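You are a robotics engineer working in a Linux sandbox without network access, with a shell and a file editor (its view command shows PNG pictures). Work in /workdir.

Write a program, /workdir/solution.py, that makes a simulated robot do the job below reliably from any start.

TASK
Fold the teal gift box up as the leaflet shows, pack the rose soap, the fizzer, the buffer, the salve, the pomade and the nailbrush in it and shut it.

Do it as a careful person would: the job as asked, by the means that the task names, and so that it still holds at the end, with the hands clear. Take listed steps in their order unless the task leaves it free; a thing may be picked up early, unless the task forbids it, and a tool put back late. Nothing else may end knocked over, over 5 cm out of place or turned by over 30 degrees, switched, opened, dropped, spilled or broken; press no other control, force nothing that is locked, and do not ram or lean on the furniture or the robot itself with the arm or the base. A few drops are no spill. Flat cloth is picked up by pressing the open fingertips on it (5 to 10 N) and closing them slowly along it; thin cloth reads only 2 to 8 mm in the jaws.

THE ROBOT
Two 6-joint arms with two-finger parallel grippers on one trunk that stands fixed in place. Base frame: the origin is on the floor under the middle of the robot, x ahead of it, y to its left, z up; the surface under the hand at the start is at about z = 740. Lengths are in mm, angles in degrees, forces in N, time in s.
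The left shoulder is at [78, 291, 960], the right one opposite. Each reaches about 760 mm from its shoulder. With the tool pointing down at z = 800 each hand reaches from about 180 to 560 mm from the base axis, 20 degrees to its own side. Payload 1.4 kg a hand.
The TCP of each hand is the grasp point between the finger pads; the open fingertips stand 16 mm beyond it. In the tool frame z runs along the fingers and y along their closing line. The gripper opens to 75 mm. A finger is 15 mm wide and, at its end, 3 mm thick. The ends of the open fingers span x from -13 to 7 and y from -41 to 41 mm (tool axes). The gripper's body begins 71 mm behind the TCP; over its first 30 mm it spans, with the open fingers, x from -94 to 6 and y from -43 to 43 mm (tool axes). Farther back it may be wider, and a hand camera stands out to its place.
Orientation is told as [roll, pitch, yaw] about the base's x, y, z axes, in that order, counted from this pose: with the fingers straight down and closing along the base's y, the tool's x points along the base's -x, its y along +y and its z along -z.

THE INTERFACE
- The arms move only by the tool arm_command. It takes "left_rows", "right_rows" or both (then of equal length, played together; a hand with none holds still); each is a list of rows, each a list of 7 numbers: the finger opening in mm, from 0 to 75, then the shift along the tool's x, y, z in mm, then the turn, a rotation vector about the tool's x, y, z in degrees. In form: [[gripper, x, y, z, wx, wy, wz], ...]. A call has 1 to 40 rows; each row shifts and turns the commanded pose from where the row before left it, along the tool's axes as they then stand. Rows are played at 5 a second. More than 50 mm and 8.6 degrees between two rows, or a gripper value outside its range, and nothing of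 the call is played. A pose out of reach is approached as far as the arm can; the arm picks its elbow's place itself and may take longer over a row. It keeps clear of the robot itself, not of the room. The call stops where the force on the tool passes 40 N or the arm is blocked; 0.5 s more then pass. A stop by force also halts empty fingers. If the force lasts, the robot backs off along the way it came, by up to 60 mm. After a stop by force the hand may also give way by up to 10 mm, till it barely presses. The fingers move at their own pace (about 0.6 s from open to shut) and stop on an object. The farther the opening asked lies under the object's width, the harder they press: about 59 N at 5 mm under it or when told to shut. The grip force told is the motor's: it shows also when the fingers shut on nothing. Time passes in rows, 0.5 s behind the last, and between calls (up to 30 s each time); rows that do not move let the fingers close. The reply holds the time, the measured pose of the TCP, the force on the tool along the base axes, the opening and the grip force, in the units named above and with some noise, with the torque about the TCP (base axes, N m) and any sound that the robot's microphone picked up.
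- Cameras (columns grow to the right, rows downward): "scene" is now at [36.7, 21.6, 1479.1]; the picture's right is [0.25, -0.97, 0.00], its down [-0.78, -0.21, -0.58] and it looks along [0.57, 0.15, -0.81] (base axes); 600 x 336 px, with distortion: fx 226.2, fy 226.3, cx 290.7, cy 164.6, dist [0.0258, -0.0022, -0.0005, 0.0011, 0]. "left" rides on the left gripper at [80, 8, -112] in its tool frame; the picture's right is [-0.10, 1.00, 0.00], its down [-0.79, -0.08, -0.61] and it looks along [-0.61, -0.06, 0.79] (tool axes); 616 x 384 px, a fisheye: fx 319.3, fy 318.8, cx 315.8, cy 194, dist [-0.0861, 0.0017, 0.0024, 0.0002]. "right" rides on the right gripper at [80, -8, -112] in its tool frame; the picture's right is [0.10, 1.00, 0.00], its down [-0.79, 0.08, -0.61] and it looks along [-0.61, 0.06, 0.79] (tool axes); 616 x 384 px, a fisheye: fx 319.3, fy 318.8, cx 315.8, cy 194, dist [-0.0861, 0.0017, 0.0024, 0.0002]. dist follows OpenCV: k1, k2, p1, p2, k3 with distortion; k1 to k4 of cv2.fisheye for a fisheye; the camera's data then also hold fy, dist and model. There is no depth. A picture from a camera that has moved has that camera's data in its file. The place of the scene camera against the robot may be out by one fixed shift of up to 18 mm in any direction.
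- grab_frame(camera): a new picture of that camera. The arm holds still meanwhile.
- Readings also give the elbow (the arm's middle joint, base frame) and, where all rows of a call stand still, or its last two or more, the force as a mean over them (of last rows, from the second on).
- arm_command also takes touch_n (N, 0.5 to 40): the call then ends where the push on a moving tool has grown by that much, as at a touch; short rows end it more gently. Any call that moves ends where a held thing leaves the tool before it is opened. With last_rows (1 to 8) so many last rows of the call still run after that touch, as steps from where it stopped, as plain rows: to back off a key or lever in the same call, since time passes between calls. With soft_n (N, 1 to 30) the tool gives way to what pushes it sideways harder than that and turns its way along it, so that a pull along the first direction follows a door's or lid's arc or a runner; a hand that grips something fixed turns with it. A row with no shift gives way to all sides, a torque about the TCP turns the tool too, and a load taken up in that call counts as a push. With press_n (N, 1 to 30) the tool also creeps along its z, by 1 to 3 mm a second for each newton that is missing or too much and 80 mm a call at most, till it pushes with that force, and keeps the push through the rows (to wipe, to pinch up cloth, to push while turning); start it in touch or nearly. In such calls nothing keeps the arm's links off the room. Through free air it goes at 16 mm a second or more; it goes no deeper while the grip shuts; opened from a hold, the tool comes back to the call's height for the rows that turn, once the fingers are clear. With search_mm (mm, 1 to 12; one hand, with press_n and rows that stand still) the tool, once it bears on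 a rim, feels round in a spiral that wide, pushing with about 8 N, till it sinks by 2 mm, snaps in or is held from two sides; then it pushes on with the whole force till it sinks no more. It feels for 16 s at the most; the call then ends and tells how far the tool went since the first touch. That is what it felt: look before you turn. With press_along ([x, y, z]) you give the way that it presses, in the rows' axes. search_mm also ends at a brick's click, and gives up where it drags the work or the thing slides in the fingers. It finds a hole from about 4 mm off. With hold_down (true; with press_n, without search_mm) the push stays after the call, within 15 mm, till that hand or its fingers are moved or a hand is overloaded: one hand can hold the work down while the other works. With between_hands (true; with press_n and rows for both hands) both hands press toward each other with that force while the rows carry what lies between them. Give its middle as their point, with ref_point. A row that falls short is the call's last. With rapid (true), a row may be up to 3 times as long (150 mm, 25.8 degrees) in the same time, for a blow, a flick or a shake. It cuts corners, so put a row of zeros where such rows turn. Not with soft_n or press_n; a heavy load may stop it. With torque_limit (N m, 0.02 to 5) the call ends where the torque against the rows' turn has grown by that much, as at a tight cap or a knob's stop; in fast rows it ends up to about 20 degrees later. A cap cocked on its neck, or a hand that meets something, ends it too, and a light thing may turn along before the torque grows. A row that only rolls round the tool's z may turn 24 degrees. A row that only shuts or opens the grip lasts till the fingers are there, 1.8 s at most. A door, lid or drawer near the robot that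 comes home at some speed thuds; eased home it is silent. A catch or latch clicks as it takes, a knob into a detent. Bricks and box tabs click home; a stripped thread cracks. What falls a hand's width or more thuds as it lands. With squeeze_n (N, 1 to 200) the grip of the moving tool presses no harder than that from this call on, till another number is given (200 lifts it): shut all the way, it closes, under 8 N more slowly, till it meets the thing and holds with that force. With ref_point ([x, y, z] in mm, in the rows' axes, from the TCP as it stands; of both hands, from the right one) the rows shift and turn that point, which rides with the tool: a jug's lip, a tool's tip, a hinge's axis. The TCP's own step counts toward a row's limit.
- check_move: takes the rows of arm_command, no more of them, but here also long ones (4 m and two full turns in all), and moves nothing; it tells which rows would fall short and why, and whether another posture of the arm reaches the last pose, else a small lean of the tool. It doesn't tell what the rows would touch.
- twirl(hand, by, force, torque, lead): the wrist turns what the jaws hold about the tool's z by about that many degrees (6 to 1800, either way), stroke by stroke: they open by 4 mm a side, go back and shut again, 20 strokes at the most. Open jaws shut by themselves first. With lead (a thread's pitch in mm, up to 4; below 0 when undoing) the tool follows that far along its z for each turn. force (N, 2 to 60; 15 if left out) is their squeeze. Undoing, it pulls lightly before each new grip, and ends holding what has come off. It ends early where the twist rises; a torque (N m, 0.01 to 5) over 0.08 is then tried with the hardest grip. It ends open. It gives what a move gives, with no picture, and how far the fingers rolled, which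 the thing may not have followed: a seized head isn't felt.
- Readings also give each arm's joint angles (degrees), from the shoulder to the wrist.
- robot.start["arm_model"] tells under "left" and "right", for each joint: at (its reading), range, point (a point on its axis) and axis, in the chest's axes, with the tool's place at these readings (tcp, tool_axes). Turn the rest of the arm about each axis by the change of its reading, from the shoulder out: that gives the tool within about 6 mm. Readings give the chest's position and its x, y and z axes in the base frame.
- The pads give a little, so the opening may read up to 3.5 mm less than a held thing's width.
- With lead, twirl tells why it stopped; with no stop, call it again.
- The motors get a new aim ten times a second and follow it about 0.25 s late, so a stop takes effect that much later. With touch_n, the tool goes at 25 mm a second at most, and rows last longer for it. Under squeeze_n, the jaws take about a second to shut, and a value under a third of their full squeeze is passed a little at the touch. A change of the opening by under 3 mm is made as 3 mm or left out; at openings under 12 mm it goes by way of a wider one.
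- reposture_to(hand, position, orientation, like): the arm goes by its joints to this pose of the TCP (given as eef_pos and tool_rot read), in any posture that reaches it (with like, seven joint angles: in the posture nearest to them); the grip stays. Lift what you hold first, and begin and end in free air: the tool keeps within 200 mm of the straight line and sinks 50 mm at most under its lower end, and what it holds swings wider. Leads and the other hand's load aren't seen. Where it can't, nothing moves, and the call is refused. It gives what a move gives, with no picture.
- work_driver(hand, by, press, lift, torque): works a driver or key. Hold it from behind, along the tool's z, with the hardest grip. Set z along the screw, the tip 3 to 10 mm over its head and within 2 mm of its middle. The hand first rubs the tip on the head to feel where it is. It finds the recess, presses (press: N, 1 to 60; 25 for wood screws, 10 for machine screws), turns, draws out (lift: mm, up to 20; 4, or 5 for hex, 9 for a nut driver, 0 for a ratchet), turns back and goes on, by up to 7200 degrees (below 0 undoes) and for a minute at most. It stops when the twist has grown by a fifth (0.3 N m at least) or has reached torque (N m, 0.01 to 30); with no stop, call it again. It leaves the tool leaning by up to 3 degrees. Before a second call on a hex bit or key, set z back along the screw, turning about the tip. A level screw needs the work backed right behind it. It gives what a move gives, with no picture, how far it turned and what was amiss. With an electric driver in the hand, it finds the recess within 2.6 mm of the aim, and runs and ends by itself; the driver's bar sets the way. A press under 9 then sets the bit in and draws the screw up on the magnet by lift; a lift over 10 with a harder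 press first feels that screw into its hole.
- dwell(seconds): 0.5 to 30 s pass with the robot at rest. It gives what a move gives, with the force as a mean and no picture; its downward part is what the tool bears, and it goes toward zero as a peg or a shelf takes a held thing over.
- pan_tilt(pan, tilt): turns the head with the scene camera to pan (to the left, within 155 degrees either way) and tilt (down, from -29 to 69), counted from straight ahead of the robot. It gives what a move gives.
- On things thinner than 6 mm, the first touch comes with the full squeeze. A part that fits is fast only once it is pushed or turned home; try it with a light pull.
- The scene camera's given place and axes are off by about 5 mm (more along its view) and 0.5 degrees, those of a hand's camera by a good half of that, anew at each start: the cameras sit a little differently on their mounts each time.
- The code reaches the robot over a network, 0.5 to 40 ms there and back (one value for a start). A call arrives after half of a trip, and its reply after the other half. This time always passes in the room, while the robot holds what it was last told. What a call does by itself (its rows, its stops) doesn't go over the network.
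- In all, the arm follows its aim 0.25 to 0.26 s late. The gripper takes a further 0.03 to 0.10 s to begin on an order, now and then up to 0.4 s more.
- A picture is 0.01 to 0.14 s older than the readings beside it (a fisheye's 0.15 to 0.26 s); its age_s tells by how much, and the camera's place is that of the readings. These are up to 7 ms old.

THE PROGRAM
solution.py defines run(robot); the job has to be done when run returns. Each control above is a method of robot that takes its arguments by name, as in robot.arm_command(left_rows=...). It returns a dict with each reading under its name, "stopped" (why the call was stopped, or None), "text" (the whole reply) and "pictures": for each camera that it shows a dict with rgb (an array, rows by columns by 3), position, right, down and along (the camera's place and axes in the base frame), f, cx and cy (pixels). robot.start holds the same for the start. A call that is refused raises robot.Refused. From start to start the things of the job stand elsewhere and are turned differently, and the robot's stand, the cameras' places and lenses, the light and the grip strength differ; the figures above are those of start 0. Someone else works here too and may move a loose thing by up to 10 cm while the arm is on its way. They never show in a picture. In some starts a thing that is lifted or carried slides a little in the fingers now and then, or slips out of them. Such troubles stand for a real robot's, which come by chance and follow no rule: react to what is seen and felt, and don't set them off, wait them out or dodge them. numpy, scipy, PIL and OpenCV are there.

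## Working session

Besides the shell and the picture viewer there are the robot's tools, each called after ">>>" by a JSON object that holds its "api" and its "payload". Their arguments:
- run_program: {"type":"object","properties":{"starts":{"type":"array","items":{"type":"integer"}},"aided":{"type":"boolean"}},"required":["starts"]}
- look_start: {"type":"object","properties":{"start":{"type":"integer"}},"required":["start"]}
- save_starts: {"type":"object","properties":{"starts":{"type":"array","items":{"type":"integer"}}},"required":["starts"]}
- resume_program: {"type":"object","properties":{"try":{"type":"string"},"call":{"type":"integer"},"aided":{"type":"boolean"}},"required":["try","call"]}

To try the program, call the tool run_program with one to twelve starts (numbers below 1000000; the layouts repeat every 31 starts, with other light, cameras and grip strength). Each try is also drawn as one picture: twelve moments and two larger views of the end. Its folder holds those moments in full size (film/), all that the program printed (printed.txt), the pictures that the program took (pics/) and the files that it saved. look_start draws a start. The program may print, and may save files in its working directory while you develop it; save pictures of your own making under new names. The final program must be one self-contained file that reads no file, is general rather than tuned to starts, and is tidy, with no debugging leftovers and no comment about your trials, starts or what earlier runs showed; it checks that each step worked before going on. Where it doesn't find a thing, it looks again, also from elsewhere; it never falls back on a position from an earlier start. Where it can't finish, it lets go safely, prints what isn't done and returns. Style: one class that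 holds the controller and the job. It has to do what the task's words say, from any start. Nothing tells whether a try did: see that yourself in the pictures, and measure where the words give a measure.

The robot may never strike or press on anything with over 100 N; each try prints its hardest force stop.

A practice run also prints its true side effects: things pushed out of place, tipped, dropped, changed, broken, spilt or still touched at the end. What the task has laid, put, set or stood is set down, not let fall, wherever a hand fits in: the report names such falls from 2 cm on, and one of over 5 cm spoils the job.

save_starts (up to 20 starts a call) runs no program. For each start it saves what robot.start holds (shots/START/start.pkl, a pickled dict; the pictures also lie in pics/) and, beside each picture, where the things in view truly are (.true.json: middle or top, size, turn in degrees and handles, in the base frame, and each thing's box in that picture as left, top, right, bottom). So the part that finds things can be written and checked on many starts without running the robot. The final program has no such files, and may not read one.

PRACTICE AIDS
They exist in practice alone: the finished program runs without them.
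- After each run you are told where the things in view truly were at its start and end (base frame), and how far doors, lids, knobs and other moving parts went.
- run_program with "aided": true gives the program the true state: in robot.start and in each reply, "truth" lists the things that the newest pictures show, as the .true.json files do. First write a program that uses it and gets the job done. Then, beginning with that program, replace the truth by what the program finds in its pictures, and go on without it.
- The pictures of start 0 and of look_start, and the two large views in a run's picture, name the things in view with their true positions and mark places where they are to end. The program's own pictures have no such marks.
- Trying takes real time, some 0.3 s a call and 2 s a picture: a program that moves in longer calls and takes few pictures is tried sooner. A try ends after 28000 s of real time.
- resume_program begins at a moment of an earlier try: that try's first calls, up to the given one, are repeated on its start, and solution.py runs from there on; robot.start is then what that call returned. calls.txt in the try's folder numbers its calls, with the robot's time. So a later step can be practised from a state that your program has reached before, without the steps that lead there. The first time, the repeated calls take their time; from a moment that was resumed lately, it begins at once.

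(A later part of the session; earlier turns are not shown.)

```bash
cd /workdir && cat src/a_head.py
```

```text
"""Fold the teal mailer box, pack the six toiletries in it and shut it.

Lengths are in mm, angles in degrees, forces in N.  The box frame has its origin under
the middle of the box's floor, x away from the robot, y toward the lid and z up.
"""
import re
from contextlib import suppress
from functools import partial
from itertools import product
from types import SimpleNamespace

import cv2
import numpy as np
from scipy.optimize import least_squares
from scipy.spatial.transform import Rotation

EX, EY, EZ = np.eye(3)
TABLE = 740.0
DECK_X, DECK_Z = 180.0, 893.0  # front edge of the robot's deck
SIDE = {"left": 1.0, "right": -1.0}
SHOULDER = {hand: np.array([60.0, 300.0 * side, 960.0]) for hand, side in SIDE.items()}
OTHER = {"left": "right", "right": "left"}

TIP = np.array([0.0, 0.0, 16.0])  # between the fingertips, in tool axes
PAD = np.array([0.0, 0.0, 8.0])  # where the fingers hold an item
JOINT_LOW = np.array([-148.0, -88.0, 18.0, -88.0, 2.0, -118.0])
JOINT_HIGH = np.array([148.0, 118.0, 150.0, 88.0, 178.0, 118.0])
JOINT_FRICTION = np.array([0.28, 0.72, 0.55, 0.42, 0.40, 0.45])  # lag it causes
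JOINT_STIFFNESS = np.array([80.0, 80.0, 80.0, 10.0, 10.0, 10.0])  # N m / rad
JOINT_GIVE = np.array([0.02, 0.02, 0.03, 0.55, 0.6, 0.6])  # degrees / N m, unseen by the motors
# Arm calibration: joint offsets, base shift, base tilt, sag, camera turn, camera shift.
CAL_MEAN = np.r_[np.zeros(9), 0.0, -1.3, 0.06, 0.05, 0.4, 0.7, np.zeros(6)]
CAL_SPREAD = np.r_[[3.5] * 6, 25, 15, 15, 0.7, 0.7, 0.05, 0.1, 0.3, 0.5, [0.4] * 3, [4.0] * 3]

# An item's slot is its place in the box, ahead and to the left of the middle.  Its look is how
# it shows against the table from afar: lightness, red less green, blue less green, and strength.
ITEM_FIELDS = "name", "length", "width", "height", "round", "slot", "look"
ITEMS = [
    ("rose soap", 52, 34, 20, False, (0, -29), (0.19, 0.13, 0.21, 0.30)),
    ("fizzer", 36, 36, 20, False, (54, -35), (0.12, -0.02, 0.36, 0.32)),
    ("salve", 36, 36, 18, True, (-54, -35), (0.25, -0.05, 0.11, 0.23)),
    ("pomade", 42, 42, 19, True, (0, 33), (0.16, -0.15, 0.07, 0.30)),
    ("buffer", 56, 24, 20, False, (55, 28), (0.02, -0.19, 0.28, 0.31)),
    ("nailbrush", 60, 28, 13, False, (-55, 27), (-0.34, 0.03, -0.06, 0.17)),
]
LOOK_SPREAD = np.array([0.08, 0.025, 0.03, 0.04])
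MAP = np.dstack(np.mgrid[150:900:2.5, -720:720:2.5])  # x and y of the table map's cells

# Where the box is worked on: its least x, its least distance behind the table's edge, and its y.
STATIONS = {
    "far wall": (375, 55, -40),
    "near wall": (410, 113, -40),
    "ears": (375, 45, -10),
    "front wall": (375, 80, -10),
    "far wing": (400, 60, -105),
    "near wing": (400, 108, -105),
    "flap": (400, 60, -105),
    "lid": (390, 50, -80),
    "packing": (375, 62, 0),
}

DARK = 22.0  # colours cannot be told below this brightness
CARD = 3.0
GENTLE = 10.0  # squeeze on the items
LOW = 34.0  # a panel raised by less than this does not slide up a finger
ABOVE = 0.0, 75.0, 65.0, 45.0  # roll, opening, height and offset of a pinch held over its crease


def unit(v):
    v = np.asarray(v, float)
    return v / np.linalg.norm(v, axis=-1, keepdims=True)


def cos(a):
    return np.cos(np.radians(a))


def sin(a):
    return np.sin(np.radians(a))


def turn(vector):
    """Matrix of a rotation vector."""
    return cv2.Rodrigues(np.radians(np.asarray(vector, float)))[0]


def turn_vector(matrix):
    return Rotation.from_matrix(matrix).as_rotvec(degrees=True)


def tool_axes(along, camera_side):
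    """Tool orientation from the way the fingers point and the side its camera is on."""
    z = unit(along)
    x = unit(camera_side - np.dot(camera_side, z) * z)
    return np.column_stack([x, np.cross(z, x), z])


def frame(axes, origin):
    T = np.eye(4)
    T[:3, :3], T[:3, 3] = axes, origin
    return T


def place(T, points):
    return np.asarray(points, float) @ T[:3, :3].T + T[:3, 3]


def inverse_kinematics(hand, p, R):
    """Joint angles of the nominal arm for a TCP pose, None if it is too far."""
    s, x, z = SIDE[hand], R[:, 0], R[:, 2]
    wrist = p - 166.2 * z - 44.0 * x - SHOULDER[hand]
    azimuth = np.arctan2(wrist[1], wrist[0])
    out = np.array([np.cos(azimuth), np.sin(azimuth), 0.0])
    across = np.array([-out[1], out[0], 0.0])
    pitch = np.arctan2(z @ out, z[2]) % (2 * np.pi)
    r = wrist @ out - 73.9 * np.sin(pitch) - 20.0
    h = wrist[2] - 73.9 * np.cos(pitch)
    bend = (r * r + h * h - 264.0**2 - 252.2**2) / (2 * 264.0 * 252.2)
    if abs(bend) > 1:
        return None
    elbow = np.arccos(bend)
    q2 = np.arctan2(r, h) - np.arctan2(252.2 * np.sin(elbow), 264.0 + 252.2 * bend)
    q3 = elbow + np.radians(13.76)
    lean = np.arcsin(np.clip(z @ across, -1, 1))
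    link = out * np.sin(pitch) + EZ * np.cos(pitch)
    x0 = out * np.cos(pitch) - EZ * np.sin(pitch)
    y0 = across * np.cos(lean) - link * np.sin(lean)
    roll = np.arctan2(x @ y0, x @ x0)
    return np.degrees([-s * azimuth, q2, q3, pitch - q2 - q3, np.pi / 2 + s * lean, -s * roll])


def forward_kinematics(hand, q):
    """TCP, tool axes, joint places and joint axes of the nominal arm."""
    s = SIDE[hand]
    out = np.array([cos(q[0]), -s * sin(q[0]), 0.0])
    across = np.array([-out[1], out[0], 0.0])
    pitch = q[1] + q[2] + q[3]
    upper, fore, link, x0 = (
        out * sin(a) + EZ * cos(a) for a in (q[1], q[1] + q[2] - 13.76, pitch, pitch + 90)
    )
    foot = SHOULDER[hand]
    places = np.cumsum([foot, 20.0 * out, 264.0 * upper, 252.2 * fore, 73.9 * link, 0 * out], 0)
    lean = s * (q[4] - 90)
    z = link * cos(lean) + across * sin(lean)
    y0 = across * cos(lean) - link * sin(lean)
    x, y = x0 * cos(q[5]) - s * y0 * sin(q[5]), y0 * cos(q[5]) + s * x0 * sin(q[5])
    axes = np.array([-s * EZ, across, across, across, -s * x0, -s * z])
    return places[4] + 166.2 * z + 44.0 * x, np.column_stack([x, y, z]), places, axes


def joint_errors(hand, q, cal):
    """True minus read joint angles: fixed offsets and the sag under the arm's weight."""
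    _, R, places, axes = forward_kinematics(hand, q)
    middles = np.vstack([(places[1:4] + places[2:5]) / 2, places[4] + R @ [10.0, 0.0, 62.0]])
    weights = np.array([1.3, 0.9, 0.45, 1.15]) * 9.81e-3
    errors = cal[:6].copy()
    for j in range(1, 5):
        lever = weights[j - 1 :] @ (middles[j - 1 :] - places[j])
        errors[j] += cal[10 + j] * (lever[0] * axes[j, 1] - lever[1] * axes[j, 0])
    return errors


def true_pose(hand, q, cal):
    """Calibrated TCP, tool axes and joint places for joint readings."""
    p, R, places, _ = forward_kinematics(hand, q + joint_errors(hand, q, cal))
    tilt = turn([cal[9], cal[10], 0.0])
    T = frame(tilt, places[0] + cal[6:9] - tilt @ places[0])
    return place(T, p), tilt @ R, place(T, places)


def true_joints(hand, p, R, cal):
    """Joint readings that put the real TCP at a pose, None if it is too far."""
    tilt = turn([cal[9], cal[10], 0.0])
    foot = SHOULDER[hand]
    q = inverse_kinematics(hand, tilt.T @ (p - foot - cal[6:9]) + foot, tilt.T @ R)
    return None if q is None else q - joint_errors(hand, q - cal[:6], cal)


def joint_margin(q):
    return -99.0 if q is None else min((q - JOINT_LOW).min(), (JOINT_HIGH - q).min())


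def arm_spheres(hand, q, cal, opening):
    """Rows of x, y, z, radius that cover fingers, gripper, camera and arm."""
    s = SIDE[hand]
    spheres = []
    for back in (3, 10, 18, 27, 38, 52, 70):
        radius = 2.5 + 0.15 * back
        for x in np.linspace(9 - radius, radius - 5 - 0.69 * back, 2 if back < 15 else 4):
            y = opening / 2 + radius - 1
            spheres += [(x, y, 16 - back, radius), (x, -y, 16 - back, radius)]
    spheres += [(x, y, -86, 17) for x in (-79, -56, -32, -9) for y in (-28, 0, 28)]
    spheres += [(-44, 0, z, 32) for z in (-112, -138, -164)]
    spheres += [(x, 8 * s, -127, 9) for x in range(0, 72, 12)] + [(88, 8 * s, -122, 22)]
    spheres = np.array(spheres, float)
    p, R, places = true_pose(hand, q, cal)
    spheres[:, :3] = spheres[:, :3] @ R.T + p
    motor = s * forward_kinematics(hand, q)[3][4]
    links = [(*(places[4] + 50 * motor), 33), (*((places[3] + places[4]) / 2 + 30 * motor), 30)]
    links += [(*c, 40) for c in np.linspace(places[3], places[2], 8)]
    links += [(*c, 50) for c in np.linspace(places[2], places[1], 6)]
    return np.vstack([spheres, links])


def make_panels():
    """The flat blank: each panel's parent, crease, outward direction, length and outline."""

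    def mirrored(points):
        return [(-x, y) for x, y in points[::-1]]

    def panel(parent, crease, outward, outline):
        outline = np.array(outline, float)
        return SimpleNamespace(
            parent=parent,
            crease=np.array([*crease, CARD / 2]),
            outward=np.array([*outward, 0.0]),
            length=((outline - crease) @ outward).max(),
            outline=outline,
        )

    middle = {
        "floor": (None, 0.0, 1, [(96.5, -81.6), (96.5, 81.6)]),
        "front wall": ("floor", -81.6, -1, [(96.5, -130.7), (96.5, -81.6)]),
        "rim": ("front wall", -130.7, -1, [(94, -137.3), (94, -130.7)]),
        "inner wall": ("rim", -137.3, -1, [(91, -183.3), (94, -137.3)]),
        "back wall": ("floor", 81.6, 1, [(95.5, 81.6), (95.5, 130.6)]),
        "lid": ("back wall", 130.6, 1, [(92, 130.6), (92, 283.7)]),
        "flap": ("lid", 283.7, 1, [(87, 283.7), (75, 324.7)]),
    }
    panels = {
        name: panel(parent, (0, y), (0, way), half + mirrored(half))
        for name, (parent, y, way, half) in middle.items()
    }
    wall = [(96.5, -78), (145.6, -78), (145.6, 78), (96.5, 78)]
    front_ear = [(99, -78), (99, -137.5), (133, -137.5), (144, -119), (144, -78)]
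    back_ear = [(99, 78), (144, 78), (144, 117), (133, 134.5), (99, 134.5)]
    wing = [(92, 137.5), (100, 139.5), (108, 144), (117.5, 154.5), (133, 181), (133, 261)]
    for side, s, shape in (("near", -1, mirrored), ("far", 1, list)):
        name = side + " wall"
        panels[name] = panel("floor", (96.5 * s, 0), (s, 0), shape(wall))
        panels[side + " front ear"] = panel(name, (121 * s, -78), (0, -1), shape(front_ear))
        panels[side + " back ear"] = panel(name, (121 * s, 78), (0, 1), shape(back_ear))
        panels[side + " wing"] = panel("lid", (92 * s, 221), (s, 0), shape(wing + [(92, 276.5)]))
    return panels


PANELS = make_panels()
CREASES = list(PANELS)[1:]
TRAY = ["front wall", "rim", "inner wall", "near wall", "far wall"]
TRAY += ["near front ear", "far front ear"]  # the panels that the tabs lock square


def panel_frames(box, angles):
    """For each panel the transform from the flat blank to where it is folded to."""
    frames = {"floor": box}
    for name in CREASES:
        panel = PANELS[name]
        R = turn(angles[name] * np.array([panel.outward[1], -panel.outward[0], 0.0]))
        frames[name] = frames[panel.parent] @ frame(R, panel.crease - R @ panel.crease)
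    return frames


def make_edges():
    """Points and outward normals along every panel's outline, and the panels' face planes."""
    points, normals, owners, planes = [], [], [], []
    carried = np.zeros((len(PANELS), len(CREASES)))
    for index, (name, panel) in enumerate(PANELS.items()):
        faces = [(0, 0, -1, 0)]
        for a, b in zip(panel.outline, np.roll(panel.outline, -1, 0)):
            length = np.linalg.norm(b - a)
            normal = np.array([b[1] - a[1], a[0] - b[0]]) / length
            faces.append((*normal, 0, -normal @ a))
            for t in np.linspace(3, length - 3, max(1, int(length / 5))):
                x, y = a + (b - a) * t / length
                on_tab = y < -183 and 42 < abs(x) < 80
                if not on_tab:
                    points.append((x, y, CARD / 2))
                    normals.append((*normal, 0))
                    owners.append(index)
        planes.append(faces + [(0, 0, 1, -CARD)] * (9 - len(faces)))
        while name != "floor":
            carried[index, CREASES.index(name)] = 1
            name = PANELS[name].parent
    points, normals, planes = np.array(points), np.array(normals), np.array(planes, float)
    beyond = planes[..., :3] @ (points + 0.5 * normals).T + planes[..., 3:]
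    return SimpleNamespace(
        points=points,
        normals=normals,
        owners=np.array(owners),
        creased=(beyond < 0).all(1).any(0),
        planes=planes,
        carried=carried,
    )


EDGES = make_edges()


def card_points(frames):
    """Points along the outlines of all panels."""
    T = np.array(list(frames.values()))[EDGES.owners]
    return np.einsum("nij,nj->ni", T[:, :3, :3], EDGES.points) + T[:, :3, 3]


def card_distance(frames, points):
    """How far points are at least from the nearest panel."""
    planes = EDGES.planes @ np.linalg.inv(list(frames.values()))
    return (planes[..., :3] @ points.T + planes[..., 3:]).max(1).min(0)


def cast(eye, rays, frames):
    """Distance along each ray to each panel, infinite for a miss."""
    planes = EDGES.planes @ np.linalg.inv(list(frames.values()))
    slope = planes[..., :3] @ rays.T
    t = -(planes @ [*eye, 1.0])[..., None] / (slope + 1e-12)
    enter = np.where(slope < 0, t, 0.0).max(1)
    leave = np.where(slope >= 0, t, np.inf).min(1)
    return np.where(enter < leave, enter, np.inf)


def project(view, points):
    """Pixels of points of the room."""
    X = (np.asarray(points, float) - view.eye) @ view.axes
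    k = view.distortion
    if view.fisheye:
        r = np.hypot(X[..., 0], X[..., 1]) + 1e-9
        t = np.minimum(np.arctan2(r, X[..., 2]), 1.5)
        flat = X[..., :2] * (t * np.polyval([*k[3::-1], 1], t * t) / r)[..., None]
    else:
        x, y = (X[..., i] / np.maximum(X[..., 2], 1) for i in (0, 1))
        r2 = np.minimum(x * x + y * y, 4)
        gain = np.polyval([k[4], k[1], k[0], 1], r2) + 2 * (k[2] * y + k[3] * x)
        flat = np.stack([x * gain + k[3] * r2, y * gain + k[2] * r2], -1)
    return flat * view.focal + view.centre


def sight_lines(view, pixels):
    """Unit rays through pixels, in the room's axes."""
    pixels = np.asarray(pixels, float).reshape(-1, 1, 2)
    K = np.diag([*view.focal, 1.0])
    K[:2, 2] = view.centre
    if view.fisheye:
        flat = cv2.fisheye.undistortPoints(pixels, K, view.distortion[:4])
    else:
        flat = cv2.undistortPoints(pixels, K, view.distortion)
    return unit(np.column_stack([flat[:, 0], np.ones(len(flat))])) @ view.axes.T


def at_height(view, rays, z):
    return view.eye + rays * ((z - view.eye[2]) / np.minimum(rays[:, 2], -1e-3))[:, None]


def sample(image, pixels):
    pixels = pixels.astype(np.float32)
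    return cv2.remap(image, pixels[..., 0], pixels[..., 1], cv2.INTER_LINEAR, None, 1)


def unhidden(view, rays):
    """Which rays lie in the picture and pass clear of the robot's arms and deck."""
    pixels = project(view, view.eye + 100 * rays)
    inside = ((pixels > 5) & (pixels < np.array(view.rgb.shape[1::-1]) - 6)).all(1)
    offsets = view.arms[:, :3] - view.eye
    distances = np.linalg.norm(offsets, axis=1)
    outside = distances > view.arms[:, 3] + 15
    widths = (view.arms[outside, 3] + 2) / distances[outside] + 0.01
    hidden = (rays @ unit(offsets[outside]).T > np.sqrt(1 - widths**2)).any(1)
    if not view.fisheye:
        hidden |= at_height(view, rays, DECK_Z)[:, 0] < DECK_X
    return inside & ~hidden & (rays @ view.axes[:, 2] > 0.5)


def outline(view, frames):
    """The points where teal should be seen to end, at the background or at a dark cut edge.

    Gives the points, the directions away from the teal, the panels they move with and
    whether the end is a clear one rather than a thin line between two teal faces.
    """
    T, middle = np.array(list(frames.values()))[EDGES.owners], card_points(frames)
    shown = unhidden(view, unit(middle - view.eye))
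    shown[0] |= not shown.any()  # OpenCV takes no empty arrays
    T, middle, owners = T[shown], middle[shown], EDGES.owners[shown]
    side = np.einsum("nij,nj->ni", T[:, :3, :3], EDGES.normals[shown])
    rays, distances = unit(middle - view.eye), np.linalg.norm(middle - view.eye, axis=1)
    facing = (rays * T[:, :3, 2]).sum(1)
    face = -T[:, :3, 2] * np.sign(facing)[:, None] * CARD / 2
    away = unit(np.cross(np.cross(side, face), rays) + 1e-9)
    away *= np.sign((away * (side - face * ((rays * side).sum(1) < 0)[:, None])).sum(1))[:, None]
    cut = np.maximum(-2 * (away * face).sum(1), 0) / distances
    inside, *behind = (
        cast(view.eye, unit(middle + face - view.eye) + away * gap[:, None], frames).min(0)
        for gap in (0 * cut - 0.022, cut + 0.003, cut + 0.014)
    )
    seen, wide = np.min(behind, 0) > distances + 10, cut * view.focal[0] > 3.5
    lit = sample(view.rgb, project(view, middle + face - 2 * away)[None])[0].max(1) > DARK
    shaded = (face[:, 2] < 0.1) & (not view.fisheye)
    creased, alone = EDGES.creased[shown], np.isinf(behind).all(0)
    first = seen & lit & ~shaded & np.isfinite(inside) & (alone | ~creased)
    second = seen & (wide | shaded) & np.isfinite(behind).all(0) & ~creased
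    face[creased & (cut > 0)] *= -1
    return (
        np.vstack([(middle + face)[first], (middle - face)[second]]),
        np.vstack([away[first], -away[second]]),
        np.r_[owners[first], owners[second]],
        np.r_[(wide | alone)[first], second[second]],
    )


def find_edges(view, points, away, free, reach):
    """Look across each expected edge for the real one.  Gives its pixel and if it was found."""
    pixels = project(view, points)
    across = unit(project(view, points + away) - pixels)
    steps = np.arange(-reach - 3, reach + 3.1, 0.5)
    lines = pixels[:, None] + across[:, None] * steps[:, None]
    tint, teal = sample(view.rgb, lines) @ [-1.0, 0.5, 0.5], sample(view.teal, lines) > 0.5
    drop = tint[:, 4:-8] - tint[:, 8:-4]
    drop = np.where(free[:, None], drop, abs(drop))
    peak = (drop >= np.roll(drop, 1, 1)) & (drop >= np.roll(drop, -1, 1))
    contrast = np.minimum(drop / (abs(tint[:, :-12]) + 10), 0.6)
    ends = teal[:, :-12] & ~(teal[:, 12:] & free[:, None])
    score = contrast * (ends & peak & (contrast > 0.2))
    best = (score / (1 + (steps[6:-6] / reach) ** 2)).argmax(1)
    rows = np.arange(len(best))
    near = tint[rows[:, None], best[:, None] + np.arange(13)]
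    slope = np.diff(near, axis=1) * (near[:, 8] - near[:, 4])[:, None]
    slope = np.maximum(slope - 0.4 * slope.max(1)[:, None], 0) + 1e-9
    offset = steps[best] + slope @ (np.arange(12) * 0.5 + 0.25) / slope.sum(1)
    return pixels + across * offset[:, None], score[rows, best] > 0


def fit_box(view, box, angles, pivot, spread, reaches):
    """Fit the box's pose and crease angles to its edges in one picture.

    spread is how far the guess may be out: three shifts, three turns about pivot, then the
    creases.  reaches are the search distances in pixels, from coarse to fine.
    """
    change = np.zeros(len(spread))
    fit = SimpleNamespace()
    for reach in (*reaches, None):
        R = turn(change[3:6])
        fit.box = frame(R, pivot + change[:3] - R @ pivot) @ box
        fit.angles = {n: angles[n] + d for n, d in zip(CREASES, change[6:])}
        if reach is None:
            return fit
        frames = panel_frames(fit.box, fit.angles)
        points, away, owners, free = outline(view, frames)
        fit.quality = fit.support = 0.0
        if free.sum() < 25:
            return fit
        pixels, found = find_edges(view, points, away, free, reach)
        found &= free | (reach <= 4)
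        if found.sum() < 20:
            return fit
        expected = free.sum()
        points, away, owners, free = points[found], away[found], owners[found], free[found]
        error = (sight_lines(view, pixels[found]) - unit(points - view.eye)) * away
        error = error.sum(1) * view.focal[0]
        gain = away * (view.focal[0] / np.linalg.norm(points - view.eye, axis=1))[:, None]
        J = [*gain.T, *np.radians(np.cross(points - pivot, gain)).T]
        for name, carried in zip(CREASES, EDGES.carried[owners].T):
            T = frames[name]
            arm = points - place(T, PANELS[name].crease)
            axis = np.cross(T[:3, :3] @ PANELS[name].outward, T[:3, 2])
            J.append(np.radians(np.cross(arm, gain) @ axis) * carried)
        J = np.array(J).T
        step = np.zeros(len(spread))
        for scale in reach * np.array([1.0, 0.5, 0.25, 0.25]):
            weight = np.where(free, 1.0, 0.3) / (1 + ((error - J @ step) / scale) ** 2) ** 2
            fit.information = J.T @ (J * weight[:, None]) * (3 / reach)
            total = fit.information + np.diag(spread**-2.0)
            pull = J.T @ (weight * error) * (3 / reach) - change / spread**2
            step = np.linalg.solve(total, pull)
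        change += step
        fit.quality = (free & (abs(error - J @ step) < 1.5)).sum() / expected
        fit.support = (fit.quality - 0.4) * expected
```

```bash
cd /workdir && cat src/a_items.py src/b_motion.py
```

```text
def top_view(view, cells, z):
    """A picture as a map of the plane at height z; rows run along x, columns along y.

    Gives the logarithm of the colours, where the map is teal, and where it is in sight.
    """
    points = np.dstack([cells, np.full(cells.shape[:2], z)])
    pixels = project(view, points)
    seen = np.array([unhidden(view, row) for row in unit(points - view.eye)])
    return np.log(sample(view.rgb, pixels) + 8), sample(view.teal, pixels) > 0.5, seen


def disc(width):
    return cv2.getStructuringElement(cv2.MORPH_ELLIPSE, (width | 1, width | 1))


def grown(mask, by):
    return cv2.dilate(np.uint8(mask), disc(2 * by)) > 0


def wide_parts(mask, width):
    return cv2.morphologyEx(np.uint8(mask), cv2.MORPH_OPEN, disc(width)) > 0


def blurred(image, width):
    return cv2.GaussianBlur(np.float32(image), (0, 0), width)


def survey(view):
    """The table's extent and front edge, the leaflet's stand, and small things that stand out."""
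    colour, teal, seen = top_view(view, MAP, TABLE)
    soft = blurred(colour, 1.6)
    hue = soft - soft.mean(2, keepdims=True)
    smooth = np.linalg.norm(np.gradient(soft, axis=(0, 1)), axis=(0, 3)) < 0.035
    middle = (abs(MAP - [470, 0]) < [110, 520]).all(2) & seen & ~teal
    plain = seen & smooth & (np.linalg.norm(hue - np.median(hue[middle], 0), axis=2) < 0.07)
    count, labels = cv2.connectedComponents(np.uint8(wide_parts(plain, 7)), connectivity=4)
    bare = (np.bincount(labels[middle], minlength=count)[labels] > 500) & (labels > 0)
    if not bare.any():
        raise RuntimeError("the table cannot be made out")
    hull = cv2.convexHull(cv2.findNonZero(np.uint8(bare)))
    top = cv2.fillConvexPoly(np.zeros(bare.shape, np.uint8), hull, 1) > 0
    box = grown(grown(wide_parts(teal, 13), 12) & teal, 3)
    stand = grown(wide_parts(top & seen & ~bare & ~grown(wide_parts(teal, 41), 25), 37), 1)
    known = grown(top, 4) & seen & ~box & ~stand
    ground = blurred(colour * bare[..., None], 10) / (blurred(bare, 10)[..., None] + 1e-9)
    contrast = np.where(known[..., None], np.exp(colour - ground) - 1, 0)
    detail = abs(colour - blurred(colour, 2)).mean(2) * known
    strength = blurred(np.minimum(3 * contrast.std(2) + detail, 0.35), 5)
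    peaks = (strength == cv2.dilate(strength, disc(21))) & (strength > 0.07)
    r, g, b = blurred(contrast, 3.6)[peaks].T
    rays = unit(np.column_stack([MAP[peaks], np.full(len(r), TABLE)]) - view.eye)
    return SimpleNamespace(
        room=MAP[::4, ::4][~grown(~top, 14)[::4, ::4]],
        edge=np.median(MAP[top.argmax(0), 0, 0][top.any(0)]) - 8,
        stand=MAP[stand & ~np.roll(stand, 1, 0) & (MAP[..., 0] > 520)],
        spots=at_height(view, rays, TABLE + 11)[:, :2],
        looks=np.column_stack([(r + g + b) / 3, r - g, b - g, strength[peaks]]),
    )


def item_outline(item, yaw):
    """Corners of an item's footprint about its middle."""
    if item.round:
        angles = np.arange(0, 360, 15)
        return np.column_stack([cos(angles), sin(angles)]) * item.width / 2
    corners = np.array([(1, 1), (-1, 1), (-1, -1), (1, -1)]) * [item.length, item.width] / 2
    return corners @ turn(yaw * EZ)[:2, :2].T


def item_distance(item, points):
    """How far points of the table are from an item's footprint."""
    offsets = points[..., :2] - item.spot
    if item.round:
        return np.linalg.norm(offsets, axis=-1) - item.width / 2
    local = offsets @ turn(item.yaw * EZ)[:2, :2]
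    return (abs(local) - [item.length / 2, item.width / 2]).max(-1)


def fit_item(view, item, spot, others=()):
    """Match an item's silhouette near a spot.  Gives how well it stands out, its place and yaw."""

    def filled(points):
        hull = cv2.convexHull(np.int32((points[:, ::-1] + 60) * 16))
        return cv2.fillConvexPoly(np.zeros((121, 121), np.float32), hull, 1, shift=4)

    for reach in (32, 5):
        cells = spot + np.dstack(np.mgrid[-90:91, -90:91])
        colour, teal, seen = top_view(view, cells, TABLE + item.height)
        known = seen & ~grown(teal, 3)
        ground = np.median(colour[known | (known.mean() < 0.4)], 0)
        for other in others:
            known &= item_distance(other, cells) > 3
        hue = (blurred(colour, 1) - ground).std(2)
        detail = blurred(abs(blurred(colour, 0.7) - blurred(colour, 2.5)).mean(2), 1.5)
        strength = np.float32(np.minimum(10 * hue + 5 * detail, 1) * known)
        down = item.height / (view.eye[2] - TABLE)
        matches = []
        for yaw in range(0, 1 if item.round else 180, 4):
            corners = item_outline(item, yaw)
            body = filled(np.vstack([corners, corners + (view.eye[:2] - spot - corners) * down]))
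            inner, ring = body + filled(corners), grown(body, 6) - body
            score = cv2.filter2D(strength, -1, inner / inner.sum() - ring / ring.sum())
            score[abs(cells - spot).max(2) > reach] = -1
            matches.append((score.max(), cells.reshape(-1, 2)[score.argmax()], yaw))
        score, spot, yaw = max(matches, key=lambda match: match[0])
    return score, spot, yaw

class BoxPacker:
    """The two-arm controller and the job.  A step that cannot be done raises RuntimeError."""

    def __init__(self, robot):
        self.robot = robot
        self.reading = robot.start
        self.arms = {}
        for hand in SIDE:
            self.arms[hand] = SimpleNamespace(cal=CAL_MEAN.copy(), opening=75.0, box=None)
            self.resync(hand)
        self.head = np.eye(4)  # correction of the scene camera's given place
        self.box = np.eye(4)  # mirrored when the lid lies to the robot's right
        self.angles = dict.fromkeys(CREASES, 0.0)
        self.worked = set()  # creases that the present step may have changed
        self.clicks = 0
        self.locked = {}  # angles that the tabs have fixed
        self.front_hand, self.lid_hand = "right", "left"
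        self.items = [SimpleNamespace(**dict(zip(ITEM_FIELDS, row)), packed=False) for row in ITEMS]
        self.table = None
        self.set_share = 0.68  # share of a fold beyond its elastic range that the card keeps

    # ------------------------------------------------------------------ motion

    def joints(self, hand):
        """Joint readings, made finer by the tool's pose, less what a push bends the arm by."""
        angles = Rotation.from_euler("xyz", self.reading[hand + "_tool_rot"], degrees=True)
        R = angles.as_matrix() @ np.diag([-1.0, 1.0, -1.0])
        fine = inverse_kinematics(hand, np.array(self.reading[hand + "_eef_pos"]), R)
        read = np.delete(self.reading[hand + "_joint angles"], 2)
        read = read if fine is None else np.clip(fine, read - 0.05, read + 0.05)
        return read - self.arms[hand].bend

    def opening(self, hand):
        return self.reading[hand + "_opening"]

    def resync(self, hand):
        """Take the measured pose as the commanded one."""
        arm = self.arms[hand]
        arm.bend, arm.doubtful = np.zeros(6), True
        arm.goal = self.joints(hand)
        arm.command = forward_kinematics(hand, arm.goal)[:2]
        arm.lead, arm.push, arm.point, arm.queue = np.zeros(6), np.zeros(3), TIP, []

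    def feel_command(self, hand):
        """After a stop, find the exact command again: moving joints trail it by their friction."""
        arm = self.arms[hand]
        if arm.doubtful:
            arm.doubtful = False
            trails, goal = [], arm.goal
            for way in (1, -1):
                self.add_goal(hand, goal + (way + 1) * JOINT_FRICTION * [1, -1, 1, -1, 1, 1])
                self.play()
                trails.append(inverse_kinematics(hand, *arm.command) - self.joints(hand))
            q = inverse_kinematics(hand, *arm.command) - np.mean(trails, 0)
            arm.command = forward_kinematics(hand, q)[:2]

    def pose(self, hand, point=TIP, q=None):
        """Where a point of the tool is, and the tool's axes."""
        p, R, _ = true_pose(hand, self.joints(hand) if q is None else q, self.arms[hand].cal)
        return p + R @ point, R

    def solve(self, hand, p, R, point=TIP):
        return true_joints(hand, p - R @ point, R, self.arms[hand].cal)

    def spheres(self, hand, q=None):
        q = self.joints(hand) if q is None else q
        return arm_spheres(hand, q, self.arms[hand].cal, self.opening(hand))

    def force(self, hand):
        """The push at the tool's working point, from how far each joint trails its command."""
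        arm = self.arms[hand]
        q = self.joints(hand) + arm.bend
        p, R, places, axes = forward_kinematics(hand, q)
        levers = np.cross(axes, p + R @ arm.point - places) / 1000
        lag = np.degrees(levers) / (JOINT_STIFFNESS * JOINT_FRICTION)[:, None]
        return np.linalg.pinv(lag) @ ((inverse_kinematics(hand, *arm.command) - q) / JOINT_FRICTION)

    def add_row(self, hand):
        """Queue the command that holds the goal against friction and gives the wanted push."""
        arm = self.arms[hand]
        p, R, places, axes = forward_kinematics(hand, arm.goal)
        torque = np.cross(axes, p + R @ arm.point - places) @ arm.push / 1000
        arm.bend = torque * JOINT_GIVE
        q = arm.goal + arm.lead + arm.bend + np.degrees(torque / JOINT_STIFFNESS)
        p, R = forward_kinematics(hand, np.clip(q, JOINT_LOW, JOINT_HIGH))[:2]
        arm.queue.append((arm.opening, p, R))

    def add_goal(self, hand, q):
        arm = self.arms[hand]
        step = q - arm.goal
        limit = np.maximum(JOINT_FRICTION, abs(arm.lead) - 0.1 * abs(step))
        arm.lead = np.clip(arm.lead + 3 * step, -limit, limit)
        arm.goal = q
        self.add_row(hand)

    def add_line(self, hand, p=None, R=None, point=None, opening=None, push=None, step=15.0):
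        """Queue a straight move of a point of the tool; what is not given stays as it is."""
        arm = self.arms[hand]
        arm.point = arm.point if point is None else point
        arm.opening = arm.opening if opening is None else float(np.clip(opening, 0, 75))
        p0, R0 = self.pose(hand, arm.point, arm.goal)
        push0 = arm.push
        shift = np.zeros(3) if p is None else p - p0
        twist = np.zeros(3) if R is None else turn_vector(R0.T @ R)
        more = np.zeros(3) if push is None else push - push0
        rows = [shift / step, twist / min(4, step / 2), more / min(4, step / 2)]
        count = int(np.linalg.norm(rows, axis=1).max()) + 1
        for t in np.arange(1, count + 1) / count:
            q = self.solve(hand, p0 + shift * t, R0 @ turn(twist * t), arm.point)
            if joint_margin(q) < -5:
                self.play()
                raise RuntimeError(f"the {hand} hand cannot reach")
            arm.push = push0 + more * t
            self.add_goal(hand, q)

    def next_rows(self, hand):
        """The rows that lead through as many of the queued poses as one call takes."""
        arm, rows = self.arms[hand], []
        while len(rows) < min(40, len(arm.queue)):
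            (p, R), (opening, p1, R1) = arm.command, arm.queue[len(rows)]
            shift, twist = R.T @ (p1 - p), turn_vector(R.T @ R1)
            parts = max(1, np.linalg.norm(shift) / 48, np.linalg.norm(twist) / 8.4)
            arm.command = p + R @ shift / parts, R @ turn(twist / parts)
            if parts > 1:
                arm.queue.insert(len(rows), (opening, *arm.command))
            rows.append(np.r_[opening, shift / parts, twist / parts].tolist())
        return rows

    def play(self, **options):
        """Send the queued moves of both arms, and check that they were carried out."""
        while any(arm.queue for arm in self.arms.values()):
            rows = {hand: self.next_rows(hand) for hand in SIDE if self.arms[hand].queue}
            done = max(map(len, rows.values()))
            for hand, own in rows.items():
                own += [[own[-1][0]] + [0.0] * 6] * (done - len(own))
            named = {hand + "_rows": own for hand, own in rows.items()}
            self.reading = self.robot.arm_command(**named, **options)
            stopped, text = self.reading["stopped"], self.reading["text"]
            self.clicks += text.count("click")
            emptied = re.search(r"stopped in row (\d+).*left the tool", text)
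            if emptied:
                done = int(emptied[1]) - 1
            elif stopped or "short by" in text:
                for hand in SIDE if stopped else rows:
                    self.resync(hand)
                raise RuntimeError(stopped or "an arm fell short of its way")
            for hand, arm in self.arms.items():
                arm.queue = arm.queue[done:]
                if emptied:
                    arm.command = forward_kinematics(hand, self.joints(hand) + arm.bend)[:2]
                    arm.doubtful = True
                    self.add_row(hand)

    def grip(self, hand, opening, squeeze=15.0):
        self.arms[hand].opening = float(np.clip(opening, 0, 75))
        self.add_row(hand)
        self.play(squeeze_n=squeeze)

    def move(self, hand, *where, squeeze=None, **how):
        self.add_line(hand, *where, **how)
        self.play(**({"squeeze_n": squeeze} if squeeze else {}))

    def wait(self, seconds=0.5):
        self.reading = self.robot.dwell(seconds=seconds)
        self.clicks += self.reading["text"].count("click")

    def settle(self, hand, tolerance=1.2):
        """Take out what friction has left between the goal and the arm."""
        arm = self.arms[hand]
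        for _ in range(3):
            miss = self.pose(hand)[0] - self.pose(hand, q=arm.goal)[0]
            if np.linalg.norm(miss) < tolerance:
                break
            error = arm.goal - self.joints(hand)
            way = np.sign(error)
            lead = way * np.clip(way * arm.lead + abs(error), 0.7 * JOINT_FRICTION, 3.0)
            arm.lead = np.where(abs(error) < 0.07, arm.lead, lead)
            self.add_row(hand)
            self.play()

    def insist(self, hand, limit, tolerance=2.5):
        """Push harder, up to a limit, until the tool is at its goal.  Tells if it got there."""
        arm = self.arms[hand]
        for last in (False, False, False, False, True):
            miss = self.pose(hand, arm.point, arm.goal)[0] - self.pose(hand, arm.point)[0]
            if last or np.linalg.norm(miss) < tolerance:
                return np.linalg.norm(miss) < tolerance
            p, R, places, axes = forward_kinematics(hand, arm.goal)
            levers = np.cross(axes, p + R @ arm.point - places)
            push = arm.push + np.linalg.solve(levers.T / JOINT_STIFFNESS @ levers, 1000 * miss)
            self.move(hand, push=push * min(1.0, limit / np.linalg.norm(push)), step=3.0)

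    def headroom(self, hand, q, height, card):
        """How far the hand is above a height over the table, above the box and above the deck."""
        spheres = self.spheres(hand, q)[:-12]
        x, y, z, radius = *place(np.linalg.inv(self.box), spheres[:, :3]).T, spheres[:, 3]
        under = (abs(card[:, 1:2] - y) < radius + 25) & (abs(x) < radius + 125)
        floor = np.maximum(height, (under * card[:, 2:]).max(0) + 22)
        floor = np.maximum(floor, (spheres[:, 0] - radius < DECK_X) * (DECK_Z + 22 - TABLE))
        return (z - radius - floor).min()

    def add_swing(self, hand, goal, height=60.0, opening=None):
        """Queue a move by the joints, arched so that the hand passes over everything."""
        if joint_margin(goal) < 0:
            raise RuntimeError(f"the {hand} hand cannot reach")
        arm = self.arms[hand]
        arm.opening = arm.opening if opening is None else opening
        card = card_points(panel_frames(np.eye(4), self.angles))
        count = int(abs((goal - arm.goal) / [3.0, 3.0, 4.0, 5.0, 5.0, 6.0]).max() * 1.3) + 2
        t, up = np.linspace(0, 1, count + 1), np.array([0.0, -1.0, 0.0, 0.0, 0.0, 0.0])
        path = arm.goal + np.outer(t - 0.06 * sin(360 * t), goal - arm.goal)
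        needed = [
            next((a for a in range(45) if self.headroom(hand, q + a * up, height, card) > 0), 45)
            for q in path
        ]
        arch = (needed - 2.5 * count * abs(t - t[:, None])).max(1)
        rise = [path[0] + a * up for a in np.arange(2.5, arch[1], 2.5)]
        fall = [goal + a * up for a in np.arange(0, max(arch[-2], 1), 2.5)[::-1]]
        for q in (*rise, *(path + np.outer(arch, up))[1:-1], *fall):
            self.add_goal(hand, q)

    def park(self, *hands):
        for hand in hands:
            self.add_swing(hand, np.array([-45.0, 5.0, 92.0, 75.0, 90.0, 0.0]), 100.0)
        self.play()
        for hand in hands:
            self.feel_command(hand)

    def box_pose(self, box, at, along, side, offset=np.zeros(3)):
        """Room pose for a pose in the box frame; offset leads from the tip to the point meant."""
        B = box[:3, :3]
        R = tool_axes(B @ along, B @ side)
        return place(box, at), R, TIP + R.T @ B @ offset

    def add_reach(self, hand, *pose, push=None, **how):
        """Queue a straight move in the box frame, as this hand last saw the box."""
        box = self.arms[hand].box
        push = None if push is None else box[:3, :3] @ push
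        self.add_line(hand, *self.box_pose(box, *pose), push=push, **how)

    def reach(self, hand, *pose, squeeze=None, **how):
        self.add_reach(hand, *pose, **how)
        self.play(**({"squeeze_n": squeeze} if squeeze else {}))

    def hover(self, hand, *pose, height=60.0, opening=None):
        self.arms[hand].box = self.box
        self.add_swing(hand, self.solve(hand, *self.box_pose(self.box, *pose)), height, opening)
        self.play()

    def margin(self, hand, *pose):
        return joint_margin(self.solve(hand, *self.box_pose(self.box, *pose)))

    def in_box(self, hand):
        """Where the tool's working point is in the box frame."""
        arm = self.arms[hand]
        return place(np.linalg.inv(arm.box), self.pose(hand, arm.point)[0])

    def lift(self, hand, height=75.0):
        """Stop pressing and go straight up."""
        arm = self.arms[hand]
        self.add_line(hand, push=np.zeros(3))
        p = self.pose(hand, arm.point, arm.goal)[0]
        self.move(hand, np.r_[p[:2], max(p[2], TABLE + height)], step=12.0)
```

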